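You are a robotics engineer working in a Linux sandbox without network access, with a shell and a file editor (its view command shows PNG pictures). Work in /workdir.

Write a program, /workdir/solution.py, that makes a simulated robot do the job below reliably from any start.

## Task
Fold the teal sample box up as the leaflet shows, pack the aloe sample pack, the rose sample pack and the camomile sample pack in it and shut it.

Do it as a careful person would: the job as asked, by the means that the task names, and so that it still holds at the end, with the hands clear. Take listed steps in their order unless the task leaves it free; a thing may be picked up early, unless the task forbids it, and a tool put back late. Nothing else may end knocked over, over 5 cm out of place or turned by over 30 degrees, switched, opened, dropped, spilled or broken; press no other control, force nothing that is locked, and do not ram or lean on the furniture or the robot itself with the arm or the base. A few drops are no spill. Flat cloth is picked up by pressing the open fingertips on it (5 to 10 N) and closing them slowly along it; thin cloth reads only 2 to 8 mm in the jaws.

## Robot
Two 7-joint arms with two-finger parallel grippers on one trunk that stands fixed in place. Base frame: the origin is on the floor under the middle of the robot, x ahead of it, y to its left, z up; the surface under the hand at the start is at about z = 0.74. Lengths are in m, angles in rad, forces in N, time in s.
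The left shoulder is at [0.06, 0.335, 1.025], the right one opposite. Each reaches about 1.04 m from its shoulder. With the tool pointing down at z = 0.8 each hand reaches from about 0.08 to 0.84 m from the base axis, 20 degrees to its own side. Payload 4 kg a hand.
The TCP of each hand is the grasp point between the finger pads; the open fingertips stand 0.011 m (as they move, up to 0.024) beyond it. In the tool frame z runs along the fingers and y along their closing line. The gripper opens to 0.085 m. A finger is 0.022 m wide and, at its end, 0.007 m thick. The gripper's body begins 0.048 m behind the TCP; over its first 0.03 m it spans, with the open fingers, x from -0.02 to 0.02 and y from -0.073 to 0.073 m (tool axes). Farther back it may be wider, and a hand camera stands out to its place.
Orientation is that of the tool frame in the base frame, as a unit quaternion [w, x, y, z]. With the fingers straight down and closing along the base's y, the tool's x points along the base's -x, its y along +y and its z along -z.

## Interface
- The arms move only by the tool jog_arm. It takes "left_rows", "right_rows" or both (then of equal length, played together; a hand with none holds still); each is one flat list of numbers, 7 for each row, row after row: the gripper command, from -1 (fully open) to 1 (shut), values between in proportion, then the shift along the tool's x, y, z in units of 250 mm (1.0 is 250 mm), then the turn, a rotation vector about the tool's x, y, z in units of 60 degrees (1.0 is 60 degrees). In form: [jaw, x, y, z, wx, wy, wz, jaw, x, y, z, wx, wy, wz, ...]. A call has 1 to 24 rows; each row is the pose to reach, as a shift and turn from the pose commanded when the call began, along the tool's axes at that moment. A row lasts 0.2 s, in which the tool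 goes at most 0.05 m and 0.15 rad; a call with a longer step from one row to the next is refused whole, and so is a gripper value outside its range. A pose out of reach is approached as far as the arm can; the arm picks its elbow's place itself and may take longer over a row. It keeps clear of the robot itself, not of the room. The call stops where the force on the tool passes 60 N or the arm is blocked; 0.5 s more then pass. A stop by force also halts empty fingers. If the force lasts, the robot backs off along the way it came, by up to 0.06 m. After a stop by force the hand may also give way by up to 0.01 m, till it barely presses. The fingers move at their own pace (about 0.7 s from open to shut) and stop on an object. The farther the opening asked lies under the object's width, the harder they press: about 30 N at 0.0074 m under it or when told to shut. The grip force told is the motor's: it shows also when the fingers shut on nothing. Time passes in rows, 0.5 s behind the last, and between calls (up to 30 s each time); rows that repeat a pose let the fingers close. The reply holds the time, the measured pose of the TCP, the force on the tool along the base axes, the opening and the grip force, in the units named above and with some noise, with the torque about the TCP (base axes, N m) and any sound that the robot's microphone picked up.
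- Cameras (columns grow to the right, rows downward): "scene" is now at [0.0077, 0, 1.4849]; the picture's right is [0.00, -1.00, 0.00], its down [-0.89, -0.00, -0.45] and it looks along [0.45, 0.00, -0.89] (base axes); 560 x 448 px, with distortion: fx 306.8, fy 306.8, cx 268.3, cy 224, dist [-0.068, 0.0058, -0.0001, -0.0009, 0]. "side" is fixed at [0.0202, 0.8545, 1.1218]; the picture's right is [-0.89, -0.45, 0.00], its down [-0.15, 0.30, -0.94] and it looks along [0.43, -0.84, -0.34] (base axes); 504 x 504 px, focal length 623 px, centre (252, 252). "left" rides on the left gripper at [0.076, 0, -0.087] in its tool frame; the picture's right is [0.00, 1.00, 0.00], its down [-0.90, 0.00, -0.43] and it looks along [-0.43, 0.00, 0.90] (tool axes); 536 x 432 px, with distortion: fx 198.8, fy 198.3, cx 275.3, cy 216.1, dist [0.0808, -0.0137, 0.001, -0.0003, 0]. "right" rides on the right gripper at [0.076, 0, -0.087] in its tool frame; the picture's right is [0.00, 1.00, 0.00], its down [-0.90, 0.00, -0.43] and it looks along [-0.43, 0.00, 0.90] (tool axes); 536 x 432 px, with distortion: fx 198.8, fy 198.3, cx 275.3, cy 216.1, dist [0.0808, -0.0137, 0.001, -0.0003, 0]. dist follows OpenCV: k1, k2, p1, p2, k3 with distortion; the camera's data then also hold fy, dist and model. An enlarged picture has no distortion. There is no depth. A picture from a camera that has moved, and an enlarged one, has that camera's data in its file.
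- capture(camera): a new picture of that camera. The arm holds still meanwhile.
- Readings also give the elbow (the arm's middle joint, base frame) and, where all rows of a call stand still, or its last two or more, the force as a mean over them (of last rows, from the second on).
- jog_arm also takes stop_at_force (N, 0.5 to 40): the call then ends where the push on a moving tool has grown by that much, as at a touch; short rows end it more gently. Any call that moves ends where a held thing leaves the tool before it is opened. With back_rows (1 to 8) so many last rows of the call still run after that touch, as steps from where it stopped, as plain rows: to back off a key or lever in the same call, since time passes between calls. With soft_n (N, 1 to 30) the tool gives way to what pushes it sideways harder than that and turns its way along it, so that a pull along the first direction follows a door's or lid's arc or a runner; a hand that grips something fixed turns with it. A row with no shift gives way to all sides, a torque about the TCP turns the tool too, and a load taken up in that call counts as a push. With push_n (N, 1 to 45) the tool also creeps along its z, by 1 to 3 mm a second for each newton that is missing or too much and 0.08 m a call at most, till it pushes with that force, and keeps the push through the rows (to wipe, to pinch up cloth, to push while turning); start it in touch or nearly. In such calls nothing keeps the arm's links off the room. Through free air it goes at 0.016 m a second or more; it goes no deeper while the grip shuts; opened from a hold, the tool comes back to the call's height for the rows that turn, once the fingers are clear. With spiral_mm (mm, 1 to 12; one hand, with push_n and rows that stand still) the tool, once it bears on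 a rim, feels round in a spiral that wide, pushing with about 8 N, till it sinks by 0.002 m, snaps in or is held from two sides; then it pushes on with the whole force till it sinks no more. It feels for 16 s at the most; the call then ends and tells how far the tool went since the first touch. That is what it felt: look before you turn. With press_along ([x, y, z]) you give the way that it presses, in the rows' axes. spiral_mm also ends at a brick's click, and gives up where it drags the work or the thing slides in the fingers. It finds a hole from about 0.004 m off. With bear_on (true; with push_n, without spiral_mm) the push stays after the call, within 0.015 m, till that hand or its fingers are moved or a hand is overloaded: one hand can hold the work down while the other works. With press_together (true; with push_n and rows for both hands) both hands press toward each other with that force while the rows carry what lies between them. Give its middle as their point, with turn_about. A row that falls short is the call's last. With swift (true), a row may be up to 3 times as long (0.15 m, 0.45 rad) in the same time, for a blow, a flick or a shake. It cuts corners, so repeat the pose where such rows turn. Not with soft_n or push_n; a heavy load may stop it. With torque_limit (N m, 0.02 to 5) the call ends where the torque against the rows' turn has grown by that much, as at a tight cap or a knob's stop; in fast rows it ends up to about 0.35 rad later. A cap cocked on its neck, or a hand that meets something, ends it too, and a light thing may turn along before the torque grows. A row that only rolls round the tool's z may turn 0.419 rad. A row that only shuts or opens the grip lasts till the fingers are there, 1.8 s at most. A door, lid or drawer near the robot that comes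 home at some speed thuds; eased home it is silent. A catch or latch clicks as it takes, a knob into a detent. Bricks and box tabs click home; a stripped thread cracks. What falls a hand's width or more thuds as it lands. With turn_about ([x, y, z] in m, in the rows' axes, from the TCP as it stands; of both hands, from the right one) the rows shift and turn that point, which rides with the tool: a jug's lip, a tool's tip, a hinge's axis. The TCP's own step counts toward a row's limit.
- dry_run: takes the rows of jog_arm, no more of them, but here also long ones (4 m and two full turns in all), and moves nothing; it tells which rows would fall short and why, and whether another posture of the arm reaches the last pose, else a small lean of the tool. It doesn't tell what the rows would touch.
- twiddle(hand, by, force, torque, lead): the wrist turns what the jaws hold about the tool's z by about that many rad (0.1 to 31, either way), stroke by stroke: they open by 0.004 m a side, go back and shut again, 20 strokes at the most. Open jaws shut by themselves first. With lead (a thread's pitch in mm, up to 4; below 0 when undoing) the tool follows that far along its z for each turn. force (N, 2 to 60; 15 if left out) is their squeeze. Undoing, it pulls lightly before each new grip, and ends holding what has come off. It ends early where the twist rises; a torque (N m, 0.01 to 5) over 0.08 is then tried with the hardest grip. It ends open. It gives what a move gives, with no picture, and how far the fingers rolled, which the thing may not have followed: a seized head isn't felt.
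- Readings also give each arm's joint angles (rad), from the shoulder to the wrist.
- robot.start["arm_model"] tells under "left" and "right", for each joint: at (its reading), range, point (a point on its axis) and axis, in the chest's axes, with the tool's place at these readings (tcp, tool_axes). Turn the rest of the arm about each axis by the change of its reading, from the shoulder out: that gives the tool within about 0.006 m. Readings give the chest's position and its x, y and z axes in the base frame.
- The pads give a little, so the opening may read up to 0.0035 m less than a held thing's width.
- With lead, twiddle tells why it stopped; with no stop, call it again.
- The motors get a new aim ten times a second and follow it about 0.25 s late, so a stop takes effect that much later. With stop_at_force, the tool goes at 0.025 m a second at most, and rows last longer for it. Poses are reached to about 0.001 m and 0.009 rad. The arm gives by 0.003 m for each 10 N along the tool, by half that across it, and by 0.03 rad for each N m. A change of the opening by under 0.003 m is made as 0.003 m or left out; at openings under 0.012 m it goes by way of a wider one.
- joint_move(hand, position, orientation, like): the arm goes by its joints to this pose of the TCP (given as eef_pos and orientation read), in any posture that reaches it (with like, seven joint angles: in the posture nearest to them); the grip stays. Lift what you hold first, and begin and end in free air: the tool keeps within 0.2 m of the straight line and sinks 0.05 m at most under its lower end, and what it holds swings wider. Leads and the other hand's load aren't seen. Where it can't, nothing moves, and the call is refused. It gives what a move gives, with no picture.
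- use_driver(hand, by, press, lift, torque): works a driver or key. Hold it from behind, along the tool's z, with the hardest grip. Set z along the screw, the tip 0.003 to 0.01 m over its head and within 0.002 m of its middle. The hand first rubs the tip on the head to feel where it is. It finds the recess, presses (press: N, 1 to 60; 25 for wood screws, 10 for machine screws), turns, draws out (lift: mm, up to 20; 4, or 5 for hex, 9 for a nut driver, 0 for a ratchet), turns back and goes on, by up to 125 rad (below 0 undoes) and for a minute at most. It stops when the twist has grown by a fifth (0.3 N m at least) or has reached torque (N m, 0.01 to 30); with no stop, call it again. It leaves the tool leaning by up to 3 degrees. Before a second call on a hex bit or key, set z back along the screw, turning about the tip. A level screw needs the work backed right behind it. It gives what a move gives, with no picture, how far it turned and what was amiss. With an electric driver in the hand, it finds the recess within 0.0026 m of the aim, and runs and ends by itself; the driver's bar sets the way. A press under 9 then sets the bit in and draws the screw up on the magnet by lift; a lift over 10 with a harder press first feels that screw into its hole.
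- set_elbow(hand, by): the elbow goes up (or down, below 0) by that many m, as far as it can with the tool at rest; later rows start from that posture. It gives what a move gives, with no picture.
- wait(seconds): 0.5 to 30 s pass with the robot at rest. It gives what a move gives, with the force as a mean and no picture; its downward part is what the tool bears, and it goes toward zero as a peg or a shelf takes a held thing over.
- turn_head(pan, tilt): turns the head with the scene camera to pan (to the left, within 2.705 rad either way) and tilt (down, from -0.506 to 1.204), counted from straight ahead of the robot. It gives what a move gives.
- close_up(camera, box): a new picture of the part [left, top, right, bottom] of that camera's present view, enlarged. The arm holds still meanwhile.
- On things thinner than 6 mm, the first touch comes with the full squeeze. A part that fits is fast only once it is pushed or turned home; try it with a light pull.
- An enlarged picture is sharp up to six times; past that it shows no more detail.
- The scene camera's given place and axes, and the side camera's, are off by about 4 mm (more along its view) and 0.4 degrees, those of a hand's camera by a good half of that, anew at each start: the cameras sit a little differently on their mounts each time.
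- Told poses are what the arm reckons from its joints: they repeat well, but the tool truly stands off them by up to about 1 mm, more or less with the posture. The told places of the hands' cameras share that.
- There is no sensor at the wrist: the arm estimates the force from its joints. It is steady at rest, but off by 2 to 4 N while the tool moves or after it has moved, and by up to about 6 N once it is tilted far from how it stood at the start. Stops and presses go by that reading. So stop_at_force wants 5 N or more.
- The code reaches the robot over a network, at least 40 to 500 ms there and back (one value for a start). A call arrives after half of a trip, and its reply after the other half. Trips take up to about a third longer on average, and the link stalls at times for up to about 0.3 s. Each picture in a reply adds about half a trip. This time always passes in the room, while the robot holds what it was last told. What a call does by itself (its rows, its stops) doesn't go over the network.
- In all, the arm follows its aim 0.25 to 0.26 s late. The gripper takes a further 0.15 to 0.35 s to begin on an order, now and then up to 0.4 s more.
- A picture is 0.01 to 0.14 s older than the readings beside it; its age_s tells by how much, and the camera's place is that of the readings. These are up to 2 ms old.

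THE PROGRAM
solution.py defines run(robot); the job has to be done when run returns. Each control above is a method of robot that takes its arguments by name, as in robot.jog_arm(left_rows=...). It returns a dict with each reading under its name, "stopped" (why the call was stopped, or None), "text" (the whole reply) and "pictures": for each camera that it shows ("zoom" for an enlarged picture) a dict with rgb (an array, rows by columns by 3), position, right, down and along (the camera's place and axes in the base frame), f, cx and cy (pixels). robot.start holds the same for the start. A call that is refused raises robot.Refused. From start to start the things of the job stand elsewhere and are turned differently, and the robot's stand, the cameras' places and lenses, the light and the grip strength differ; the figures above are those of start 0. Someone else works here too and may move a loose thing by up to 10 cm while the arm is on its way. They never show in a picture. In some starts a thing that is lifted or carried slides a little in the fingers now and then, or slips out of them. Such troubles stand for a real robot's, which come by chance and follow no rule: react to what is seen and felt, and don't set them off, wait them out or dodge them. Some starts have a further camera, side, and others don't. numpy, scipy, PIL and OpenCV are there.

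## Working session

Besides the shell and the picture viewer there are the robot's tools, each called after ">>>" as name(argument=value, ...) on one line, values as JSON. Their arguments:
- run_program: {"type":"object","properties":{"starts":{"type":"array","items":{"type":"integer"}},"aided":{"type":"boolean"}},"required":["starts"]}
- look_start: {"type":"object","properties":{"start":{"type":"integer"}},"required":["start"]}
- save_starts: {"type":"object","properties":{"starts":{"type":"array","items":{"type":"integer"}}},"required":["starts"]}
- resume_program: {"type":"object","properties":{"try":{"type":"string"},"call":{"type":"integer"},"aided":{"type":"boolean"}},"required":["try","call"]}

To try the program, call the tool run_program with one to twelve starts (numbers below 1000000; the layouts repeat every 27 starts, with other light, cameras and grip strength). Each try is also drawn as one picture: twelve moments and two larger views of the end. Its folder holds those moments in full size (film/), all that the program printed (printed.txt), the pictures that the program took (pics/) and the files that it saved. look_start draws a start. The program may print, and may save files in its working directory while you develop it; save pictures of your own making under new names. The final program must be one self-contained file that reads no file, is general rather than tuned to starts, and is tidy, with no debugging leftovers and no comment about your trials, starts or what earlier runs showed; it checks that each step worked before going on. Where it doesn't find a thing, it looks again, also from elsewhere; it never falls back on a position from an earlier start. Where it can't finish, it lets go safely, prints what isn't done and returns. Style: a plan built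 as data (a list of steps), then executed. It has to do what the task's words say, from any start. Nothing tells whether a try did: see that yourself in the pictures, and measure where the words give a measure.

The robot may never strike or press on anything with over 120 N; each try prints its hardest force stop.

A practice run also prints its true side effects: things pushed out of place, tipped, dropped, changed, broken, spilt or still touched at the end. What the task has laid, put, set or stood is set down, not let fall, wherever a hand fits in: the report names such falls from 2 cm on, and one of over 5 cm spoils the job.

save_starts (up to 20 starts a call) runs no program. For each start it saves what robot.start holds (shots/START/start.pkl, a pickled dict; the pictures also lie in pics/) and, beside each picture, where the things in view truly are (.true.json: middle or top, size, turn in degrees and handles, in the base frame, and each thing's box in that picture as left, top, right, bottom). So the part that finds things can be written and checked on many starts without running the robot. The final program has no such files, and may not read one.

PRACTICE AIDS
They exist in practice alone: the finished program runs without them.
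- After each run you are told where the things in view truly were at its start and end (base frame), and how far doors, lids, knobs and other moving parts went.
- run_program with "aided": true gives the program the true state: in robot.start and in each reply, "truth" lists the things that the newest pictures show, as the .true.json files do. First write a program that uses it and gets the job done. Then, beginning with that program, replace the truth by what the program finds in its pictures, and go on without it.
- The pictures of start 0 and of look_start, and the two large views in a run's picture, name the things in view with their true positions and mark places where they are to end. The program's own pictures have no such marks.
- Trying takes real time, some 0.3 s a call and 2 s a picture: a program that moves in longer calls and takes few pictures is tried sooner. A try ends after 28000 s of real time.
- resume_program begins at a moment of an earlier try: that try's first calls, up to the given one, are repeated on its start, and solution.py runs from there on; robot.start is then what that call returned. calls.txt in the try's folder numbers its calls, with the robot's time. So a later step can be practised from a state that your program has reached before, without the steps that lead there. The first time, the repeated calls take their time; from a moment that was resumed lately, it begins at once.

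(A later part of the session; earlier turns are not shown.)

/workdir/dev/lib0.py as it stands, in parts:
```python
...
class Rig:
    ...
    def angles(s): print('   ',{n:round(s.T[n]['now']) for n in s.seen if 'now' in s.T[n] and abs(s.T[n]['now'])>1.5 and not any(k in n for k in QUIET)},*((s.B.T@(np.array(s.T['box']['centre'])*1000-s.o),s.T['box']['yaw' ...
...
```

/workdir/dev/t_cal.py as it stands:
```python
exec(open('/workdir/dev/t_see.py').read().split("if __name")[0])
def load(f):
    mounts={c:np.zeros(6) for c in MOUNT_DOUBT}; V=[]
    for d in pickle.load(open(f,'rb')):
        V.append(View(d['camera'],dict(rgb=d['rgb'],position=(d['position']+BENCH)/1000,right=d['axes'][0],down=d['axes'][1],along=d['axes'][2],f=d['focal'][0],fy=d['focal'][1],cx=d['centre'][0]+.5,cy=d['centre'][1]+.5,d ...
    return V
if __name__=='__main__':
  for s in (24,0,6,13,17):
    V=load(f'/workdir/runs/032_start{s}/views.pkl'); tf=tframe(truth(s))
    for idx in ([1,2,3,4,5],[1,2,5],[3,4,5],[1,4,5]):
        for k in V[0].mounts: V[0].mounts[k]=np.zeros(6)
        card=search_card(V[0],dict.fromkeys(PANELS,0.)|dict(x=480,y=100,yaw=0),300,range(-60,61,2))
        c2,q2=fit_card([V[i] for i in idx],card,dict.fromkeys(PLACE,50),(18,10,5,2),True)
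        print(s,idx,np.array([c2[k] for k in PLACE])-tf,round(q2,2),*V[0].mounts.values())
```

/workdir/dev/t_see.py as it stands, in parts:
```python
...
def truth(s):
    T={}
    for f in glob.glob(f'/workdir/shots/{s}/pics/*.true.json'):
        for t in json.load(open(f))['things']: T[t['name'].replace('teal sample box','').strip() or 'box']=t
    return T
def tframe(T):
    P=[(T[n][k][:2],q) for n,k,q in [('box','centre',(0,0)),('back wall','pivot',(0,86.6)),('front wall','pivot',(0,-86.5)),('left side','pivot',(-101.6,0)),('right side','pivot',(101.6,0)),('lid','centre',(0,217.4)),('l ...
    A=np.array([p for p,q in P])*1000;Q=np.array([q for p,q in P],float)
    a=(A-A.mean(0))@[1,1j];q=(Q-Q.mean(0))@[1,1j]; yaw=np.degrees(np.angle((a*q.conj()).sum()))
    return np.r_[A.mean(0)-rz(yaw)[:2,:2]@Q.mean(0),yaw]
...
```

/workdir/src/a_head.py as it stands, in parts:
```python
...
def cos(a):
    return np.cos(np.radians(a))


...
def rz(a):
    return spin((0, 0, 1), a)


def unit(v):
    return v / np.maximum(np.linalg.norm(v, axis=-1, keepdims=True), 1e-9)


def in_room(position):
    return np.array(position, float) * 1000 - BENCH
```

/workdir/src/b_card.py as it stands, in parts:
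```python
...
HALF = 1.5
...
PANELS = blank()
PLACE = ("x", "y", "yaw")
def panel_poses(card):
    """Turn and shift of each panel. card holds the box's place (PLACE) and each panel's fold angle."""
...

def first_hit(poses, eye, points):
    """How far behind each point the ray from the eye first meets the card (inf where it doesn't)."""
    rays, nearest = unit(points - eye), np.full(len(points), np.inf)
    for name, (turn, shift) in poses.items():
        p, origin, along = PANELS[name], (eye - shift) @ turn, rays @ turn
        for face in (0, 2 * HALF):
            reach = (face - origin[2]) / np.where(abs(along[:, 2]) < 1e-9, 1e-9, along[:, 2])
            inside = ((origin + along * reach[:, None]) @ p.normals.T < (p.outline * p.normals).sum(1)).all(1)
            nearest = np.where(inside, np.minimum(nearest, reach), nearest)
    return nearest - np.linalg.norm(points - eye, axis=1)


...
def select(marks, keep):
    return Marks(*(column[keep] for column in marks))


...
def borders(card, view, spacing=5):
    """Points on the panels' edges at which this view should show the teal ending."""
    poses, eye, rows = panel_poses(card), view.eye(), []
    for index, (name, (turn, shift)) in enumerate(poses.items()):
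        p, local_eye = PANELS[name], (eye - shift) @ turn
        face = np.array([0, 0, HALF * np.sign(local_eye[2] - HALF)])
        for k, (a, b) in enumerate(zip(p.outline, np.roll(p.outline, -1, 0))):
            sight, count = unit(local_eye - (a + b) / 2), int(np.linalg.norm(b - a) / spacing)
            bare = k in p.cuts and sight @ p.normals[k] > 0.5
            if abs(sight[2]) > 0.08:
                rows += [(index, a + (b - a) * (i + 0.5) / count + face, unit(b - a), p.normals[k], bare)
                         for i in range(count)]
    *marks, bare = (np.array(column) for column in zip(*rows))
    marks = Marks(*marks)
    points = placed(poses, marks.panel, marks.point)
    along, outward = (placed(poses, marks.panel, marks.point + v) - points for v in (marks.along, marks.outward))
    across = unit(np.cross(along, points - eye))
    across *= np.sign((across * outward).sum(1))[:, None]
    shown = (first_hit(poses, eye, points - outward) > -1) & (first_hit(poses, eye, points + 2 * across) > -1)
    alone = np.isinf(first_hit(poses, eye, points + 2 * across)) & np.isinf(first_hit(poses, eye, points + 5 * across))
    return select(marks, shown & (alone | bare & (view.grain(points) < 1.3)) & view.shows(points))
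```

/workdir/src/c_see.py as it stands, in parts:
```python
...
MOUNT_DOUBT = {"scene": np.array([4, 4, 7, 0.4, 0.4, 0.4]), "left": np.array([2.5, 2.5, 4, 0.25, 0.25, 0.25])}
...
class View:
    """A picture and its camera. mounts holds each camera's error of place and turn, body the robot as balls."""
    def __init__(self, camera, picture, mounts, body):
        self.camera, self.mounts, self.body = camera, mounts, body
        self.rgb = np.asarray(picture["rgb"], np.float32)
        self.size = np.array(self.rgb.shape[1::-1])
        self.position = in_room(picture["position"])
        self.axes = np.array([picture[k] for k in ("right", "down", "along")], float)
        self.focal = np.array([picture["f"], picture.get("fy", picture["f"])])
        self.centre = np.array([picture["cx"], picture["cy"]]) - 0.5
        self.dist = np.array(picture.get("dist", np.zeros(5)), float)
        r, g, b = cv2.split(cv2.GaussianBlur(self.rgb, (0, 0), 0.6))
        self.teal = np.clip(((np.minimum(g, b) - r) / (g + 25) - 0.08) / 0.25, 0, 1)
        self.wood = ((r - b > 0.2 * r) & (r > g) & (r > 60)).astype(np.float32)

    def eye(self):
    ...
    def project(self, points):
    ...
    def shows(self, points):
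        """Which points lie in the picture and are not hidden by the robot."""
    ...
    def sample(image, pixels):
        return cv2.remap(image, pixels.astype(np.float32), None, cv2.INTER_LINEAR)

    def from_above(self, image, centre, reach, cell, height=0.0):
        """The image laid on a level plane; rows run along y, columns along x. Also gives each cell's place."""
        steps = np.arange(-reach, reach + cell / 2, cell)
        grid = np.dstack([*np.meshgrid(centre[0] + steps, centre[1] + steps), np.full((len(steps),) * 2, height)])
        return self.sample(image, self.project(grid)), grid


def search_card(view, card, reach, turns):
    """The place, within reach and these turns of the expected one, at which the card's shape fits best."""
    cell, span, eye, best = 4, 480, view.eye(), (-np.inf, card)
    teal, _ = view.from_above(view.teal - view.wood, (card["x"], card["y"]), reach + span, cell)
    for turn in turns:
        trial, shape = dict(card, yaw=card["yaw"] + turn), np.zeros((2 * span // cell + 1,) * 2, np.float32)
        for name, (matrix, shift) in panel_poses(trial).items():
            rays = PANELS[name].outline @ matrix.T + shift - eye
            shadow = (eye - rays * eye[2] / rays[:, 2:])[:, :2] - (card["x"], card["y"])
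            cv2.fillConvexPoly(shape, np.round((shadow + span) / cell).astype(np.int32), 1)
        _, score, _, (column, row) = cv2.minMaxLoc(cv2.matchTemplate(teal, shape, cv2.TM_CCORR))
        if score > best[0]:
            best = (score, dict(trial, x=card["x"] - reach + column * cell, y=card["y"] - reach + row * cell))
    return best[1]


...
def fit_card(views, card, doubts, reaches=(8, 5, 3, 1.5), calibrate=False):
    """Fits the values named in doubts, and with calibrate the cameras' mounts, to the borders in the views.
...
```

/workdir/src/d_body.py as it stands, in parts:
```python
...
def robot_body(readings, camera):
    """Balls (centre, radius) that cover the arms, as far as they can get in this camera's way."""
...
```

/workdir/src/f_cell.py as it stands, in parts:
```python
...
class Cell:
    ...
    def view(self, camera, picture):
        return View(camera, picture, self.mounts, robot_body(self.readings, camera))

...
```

View /workdir/pics/m.png

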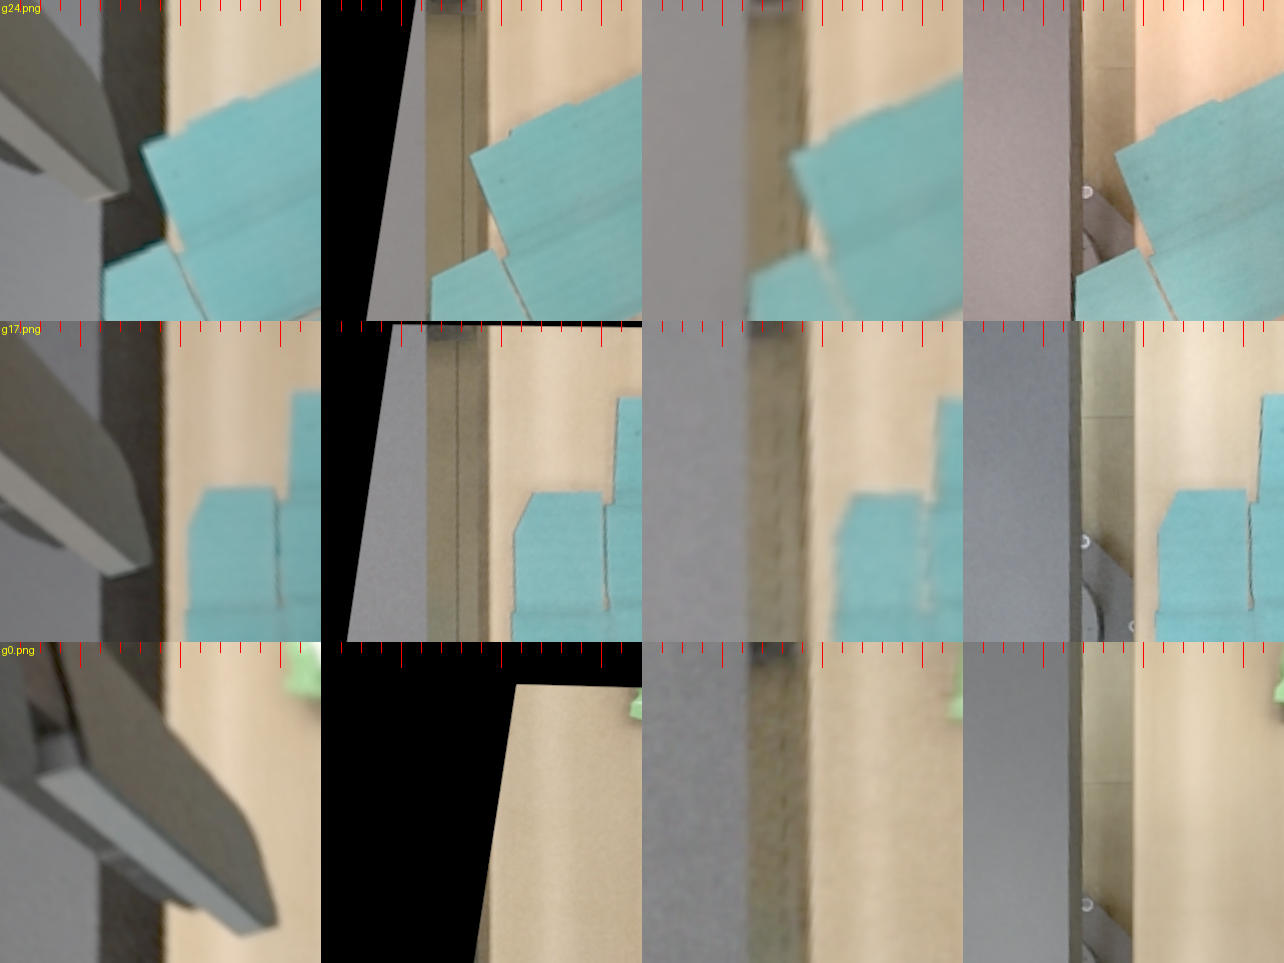

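```bash
cd /workdir
python3 - <<'E'
import re
p='/workdir/src/b_card.py'; s=open(p).read()
a=s.index('def first_hit'); b=s.index('Marks = ')
s=s[:a]+'''def carried_by(name):
    """A panel and all that fold with it."""
    return [name] + [n for child, p in PANELS.items() if p.parent == name for n in carried_by(child)]


def cast(poses, eye, rays):
    """How far each ray from the eye goes till it meets one of these panels, and whether it sees teal there."""
    depth, teal = np.full(len(rays), np.inf), np.zeros(len(rays), bool)
    for name, (turn, shift) in poses.items():
        p = PANELS[name]
        normals = np.vstack([p.normals, (0, 0, 1), (0, 0, -1)])
        room = np.r_[(p.outline * p.normals).sum(1), 2 * HALF, 0] - normals @ ((eye - shift) @ turn)
        slope = normals @ turn.T @ rays.T + 1e-12
        reach = room[:, None] / slope
        entries = np.where(slope < 0, reach, -np.inf)
        entry = entries.max(0)
        hit = (entry < np.where(slope > 0, reach, np.inf).min(0)) & (entry < depth)
        depth[hit], teal[hit] = entry[hit], ~np.isin(entries[:, hit].argmax(0), list(p.cuts))
    return depth, teal


'''+s[b:]
a=s.index('    shown = (first_hit'); b=s.index('    return select(marks, shown')
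s=s[:a]+'''    within, beside, beyond = (cast(poses, eye, unit(points + offset - eye))[0] - np.linalg.norm(points - eye, axis=1)
                              for offset in (-outward, 2.5 * across, 6 * across))
    shown, alone = (within > -2) & (beside > -2), np.isinf(beside) & np.isinf(beyond)
'''+s[b:]
open(p,'w').write(s)

p='/workdir/src/c_see.py'; s=open(p).read()
s=s.replace('''        self.wood = ((r - b > 0.2 * r) & (r > g) & (r > 60)).astype(np.float32)
''','''        self.hue, self.saturation, self.value = cv2.split(cv2.cvtColor(cv2.merge([r, g, b]) / 255, cv2.COLOR_RGB2HSV))
        brown = (abs(self.hue - 30) < 14) & (self.saturation > 0.22) & (self.value > 0.3)
        self.wood_hue = np.median(self.hue[brown]) if brown.any() else 33
        self.wood = ((abs(self.hue - self.wood_hue) < 8) & (self.saturation > 0.22) & (self.value > 0.3)).astype(np.float32)
''')
s=s.replace('''        return self.sample(image, self.project(grid)), grid
''','''        return self.sample(image.astype(np.float32), self.project(grid)), grid

    def shadow(self, points):
        """Where on the bench these points appear to lie."""
        rays = points - self.eye()
        return (self.eye() - rays * self.eye()[2] / rays[:, 2:])[:, :2]
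''')
s=s.replace('''    cell, span, eye, best = 4, 480, view.eye(), (-np.inf, card)''','''    cell, span, best = 4, 480, (-np.inf, card)''')
s=s.replace('''            rays = PANELS[name].outline @ matrix.T + shift - eye
            shadow = (eye - rays * eye[2] / rays[:, 2:])[:, :2] - (card["x"], card["y"])
''','''            shadow = view.shadow(PANELS[name].outline @ matrix.T + shift) - (card["x"], card["y"])
''')
s+='''
def corners(card, names=PANELS):
    poses = panel_poses(card)
    return np.vstack([PANELS[name].outline @ poses[name][0].T + poses[name][1] for name in names])


def swept(card, name, low, high):
    """Corners of the space that a panel, with all it carries, takes between two fold angles."""
    return np.vstack([corners({**card, name: angle}, carried_by(name)) for angle in np.linspace(low, high, 5)])


def measure_fold(view, card, name, low, high):
    """The fold angle between low and high at which the drawn card is most like the picture."""
    eye, shadow, moving = view.eye(), view.shadow(swept(card, name, low, high)), carried_by(name)
    first, last = shadow.min(0) - 5, shadow.max(0) + 5
    seen, grid = view.from_above(view.teal, (first + last) / 2, (last - first).max() / 2,
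                                 np.sqrt((last - first).prod() / 20000))
    seen, grid = seen.ravel(), grid.reshape(-1, 3)
    keep = ((grid[:, :2] > first) & (grid[:, :2] < last)).all(1) & view.shows(grid)
    seen, rays = seen[keep], unit(grid[keep] - eye)
    depth, teal = cast({n: pose for n, pose in panel_poses(card).items() if n not in moving}, eye, rays)

    def unlikeness(angle):
        poses = panel_poses({**card, name: angle})
        own_depth, own_teal = cast({n: poses[n] for n in moving}, eye, rays)
        return abs(np.where(own_depth < depth, own_teal, teal) - seen).sum()

    rough = min(np.arange(low, high + 1, 3.0), key=unlikeness)
    return min(rough + np.arange(-2, 2.1, 0.5), key=unlikeness)


def find_bench_edge(views, card):
    """The bench's front edge as (x at y = 0, heading of its normal), or None."""
    across, along, best = np.arange(card["x"] - 380, card["x"] - 50), np.arange(-350, 450, 8) + card["y"], (0.3, None)
    for angle in np.arange(-10, 10.1, 0.5):
        grid = np.dstack([*np.meshgrid(across, along), np.zeros((len(along), len(across)))]) @ rz(angle).T
        bench = sum(view.sample(view.wood, view.project(grid)) for view in views)
        known = sum(view.sample(1 - view.teal, view.project(grid)) for view in views)
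        rise = np.convolve(bench.sum(0) / (known.sum(0) + 5), [1] * 8 + [-1] * 8, "valid") / 8
        if rise.max() > best[0]:
            best = (rise.max(), ((across[rise.argmax() + 7] + 0.5) / cos(angle), angle))
    return best[1]


Pack = namedtuple("Pack", "centre heading outline")
PACK_HUES = {"aloe": (45, 112), "rose": (-85, -24), "camomile": (9, 38)}


def find_pack(view, name, centre, reach, height=13.0):
    """The patch of a pack's size and colour (hues counted from the wood's) near centre, or None."""
    low, high = PACK_HUES[name]
    hue = (view.hue - view.wood_hue + 180) % 360 - 180
    coloured = (hue > low) & (hue < high) & (view.value > 0.3) & (view.saturation > (0.42 if name == "camomile" else 0.16))
    mask, grid = view.from_above(coloured, centre, reach, 1.0, height)
    mask = cv2.morphologyEx((mask > 0.5).astype(np.uint8), cv2.MORPH_OPEN, np.ones((3, 3)))
    mask = cv2.morphologyEx(mask, cv2.MORPH_CLOSE, np.ones((7, 7)))
    found = []
    for contour in cv2.findContours(mask, cv2.RETR_EXTERNAL, cv2.CHAIN_APPROX_SIMPLE)[0]:
        hull = cv2.convexHull(contour)
        middle, sides, angle = cv2.minAreaRect(hull)
        misfit = abs(max(sides) - 100) + abs(min(sides) - 52)
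        if misfit < 40 and cv2.contourArea(contour) > 1500:
            outline = cv2.boxPoints((middle, sides, angle)) + grid[0, 0, :2]
            found.append((misfit, Pack(outline.mean(0), angle + (90 if sides[1] > sides[0] else 0), outline)))
    return min(found, key=lambda item: item[0])[1] if found else None

'''
open(p,'w').write(s)
E
cat > /tmp/a.py <<'E'
exec(open('/workdir/dev/t_cal.py').read().split("\nif __name")[0])
for s in (24,17,0,6,13):
    V=load(f'/workdir/runs/032_start{s}/views.pkl')
    card=search_card(V[0],dict.fromkeys(PANELS,0.)|dict(x=480,y=100,yaw=0),300,range(-60,61,2))
    c2,q2=fit_card([V[1],V[2],V[5]],card,dict.fromkeys(PLACE,50),(18,10,5,2),True); t0=time.time()
    print(s,np.array([c2[k] for k in PLACE])-tframe(truth(s)),q2,find_bench_edge(V[1:3],c2),time.time()-t0); t0=time.time()
    print([measure_fold(V[5],c2,n,-20,120) for n in ('near side','far front ear','far wing','back wall')],time.time()-t0)
for s in range(27):
    st=pickle.load(open(f'/workdir/shots/{s}/start.pkl','rb')); T=truth(s); tf=tframe(T)
    mounts={c:np.zeros(6) for c in MOUNT_DOUBT}; V=[View(c,st['pictures'][c],mounts,robot_body(st,c)) for c in mounts]
    card=dict.fromkeys(PANELS,0.)|dict(zip(PLACE,tf)); fit_card(V,card,dict.fromkeys(PLACE,.01),(18,10,4,2),True)
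    out=[]
    for v in V[0],V[2]:
      for n in PACK_HUES:
        t=T[n+' sample pack']; c=in_room(t['centre']); p=find_pack(v,n,(450,-150),320)
        out.append(('--' if v.shows(c[None])[0] else 'hid') if p is None else '%.0f,%.0f,%.0f'%(*(p.centre-c[:2]),(p.heading-t['yaw']+90)%180-90))
    print(s,out)
E
python3 /tmp/a.py
```

```text
24 [-0.65 -0.42  0.  ] 0.9121621621621622 (np.float64(193.88012992217102), np.float64(0.0)) 0.20418024063110352
[np.float64(-2.0), np.float64(0.0), np.float64(0.0), np.float64(0.0)] 0.3915531635284424
17 [ 0.09 -0.47  0.03] 0.9382352941176471 (np.float64(193.43887409419244), np.float64(0.0)) 0.19994688034057617
[np.float64(1.0), np.float64(-1.0), np.float64(0.0), np.float64(0.0)] 0.43282175064086914
0 [0.2  0.69 0.09] 0.9262536873156342 (np.float64(193.2130505114904), np.float64(0.0)) 0.21352267265319824
[np.float64(0.0), np.float64(-1.0), np.float64(0.0), np.float64(0.0)] 0.42087459564208984
6 [ 0.68 -0.76  0.14] 0.9404761904761905 (np.float64(345.16272591189045), np.float64(0.0)) 0.20050406455993652
[np.float64(0.0), np.float64(-1.0), np.float64(0.5), np.float64(0.0)] 0.4065885543823242
13 [-0.41  0.38  0.1 ] 0.9588607594936709 (np.float64(242.77583404832814), np.float64(0.0)) 0.2092585563659668
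[np.float64(0.0), np.float64(0.0), np.float64(0.5), np.float64(0.0)] 0.4336822032928467
0 ['-2,-2,1', '-1,-5,1', '2,-4,-1', '-2,-1,2', '-1,-2,0', '1,-1,1']
1 ['2,-10,1', '5,-8,-2', '8,-4,4', '2,0,1', '1,-0,4', '1,-0,-1']
2 ['-2,-4,-2', '-2,-4,1', '4,-3,2', '-2,-2,-0', '-1,-2,3', '3,-1,2']
3 ['-5,-7,-0', '-3,-8,-0', '1,-8,-2', '-4,-4,1', '-2,-4,-0', '-1,-4,-2']
4 ['-0,-4,-1', '2,-5,-1', '5,-6,1', '-1,-0,2', '-0,-1,0', '-0,-2,-1']
5 ['-2,-6,0', '1,-6,-1', '5,-8,1', '-3,-2,1', '-0,-3,1', '2,-4,0']
6 ['-2,-3,0', '-1,-4,-1', '3,-5,2', '-2,-2,1', '-1,-2,1', '1,-3,0']
7 ['-2,-6,0', '2,-5,-1', '7,-9,0', '-2,-4,0', '1,-4,0', '4,-6,0']
8 ['-3,-6,0', '0,-5,1', '2,-7,1', 'hid', '-2,-2,1', '-1,-3,-0']
9 ['-3,-4,1', '-0,-4,0', '5,-3,0', '-2,-2,0', '-0,-1,1', '4,-1,1']
10 ['-2,-2,0', '0,-3,-1', '3,-4,-0', '-2,-1,1', '-0,-1,-1', '2,-3,-0']
11 ['-2,-5,0', '-0,-4,-0', '3,-5,0', '-2,-2,1', '-1,-1,1', '2,-4,1']
12 ['-1,0,-2', '-0,-2,1', '2,-3,1', '-2,-0,1', '-1,-2,1', '0,-3,-0']
13 ['-1,-3,-0', '1,-3,-0', '4,-2,0', '-1,-2,0', '0,-2,0', '2,-4,0']
14 ['-2,-2,2', '0,-3,1', '4,-4,1', '-3,-1,2', '-0,-2,0', '2,-3,-1']
15 ['-2,-2,1', '-0,-3,0', '3,-4,2', '-2,0,1', '-0,-0,0', '1,-1,-0']
16 ['-2,-4,1', '1,-5,-2', '6,-4,2', '-2,-2,1', '1,-2,-0', '3,-2,0']
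17 ['-2,-4,-3', '1,-6,-0', '5,-6,0', 'hid', '1,1,-0', '1,1,1']
18 ['-2,-4,-2', '-0,-4,-0', '3,-3,-1', '-2,-2,-0', '-1,-2,1', '2,-3,-1']
19 ['-1,-3,-1', '1,-5,1', '5,-4,1', '-1,-0,1', '0,-0,1', '2,-1,1']
20 ['0,-5,-1', '1,-4,2', '6,-1,3', '-2,-4,2', '-0,-3,1', '6,-11,-1']
21 ['-4,-4,-1', '-1,-3,1', '2,-5,-3', '-4,-1,-0', '-3,-1,-1', '1,-2,2']
22 ['-2,-4,1', '1,-5,-0', '5,-4,1', '-3,-3,-0', '0,-4,1', '4,-3,0']
23 ['-0,-6,-0', '2,-5,0', '7,-3,1', '--', '--', '3,-6,0']
24 ['0,-7,-1', '4,-7,-2', '9,-9,-3', 'hid', '-0,-1,1', '-0,-2,0']
25 ['-5,-5,1', '-2,-5,1', '2,-5,3', '-4,-3,1', '-2,-3,1', '0,-3,-0']
26 ['-1,-4,-1', '-1,-6,-3', '6,-6,-2', '-1,-1,1', '-0,-1,0', '2,-2,-1']
```

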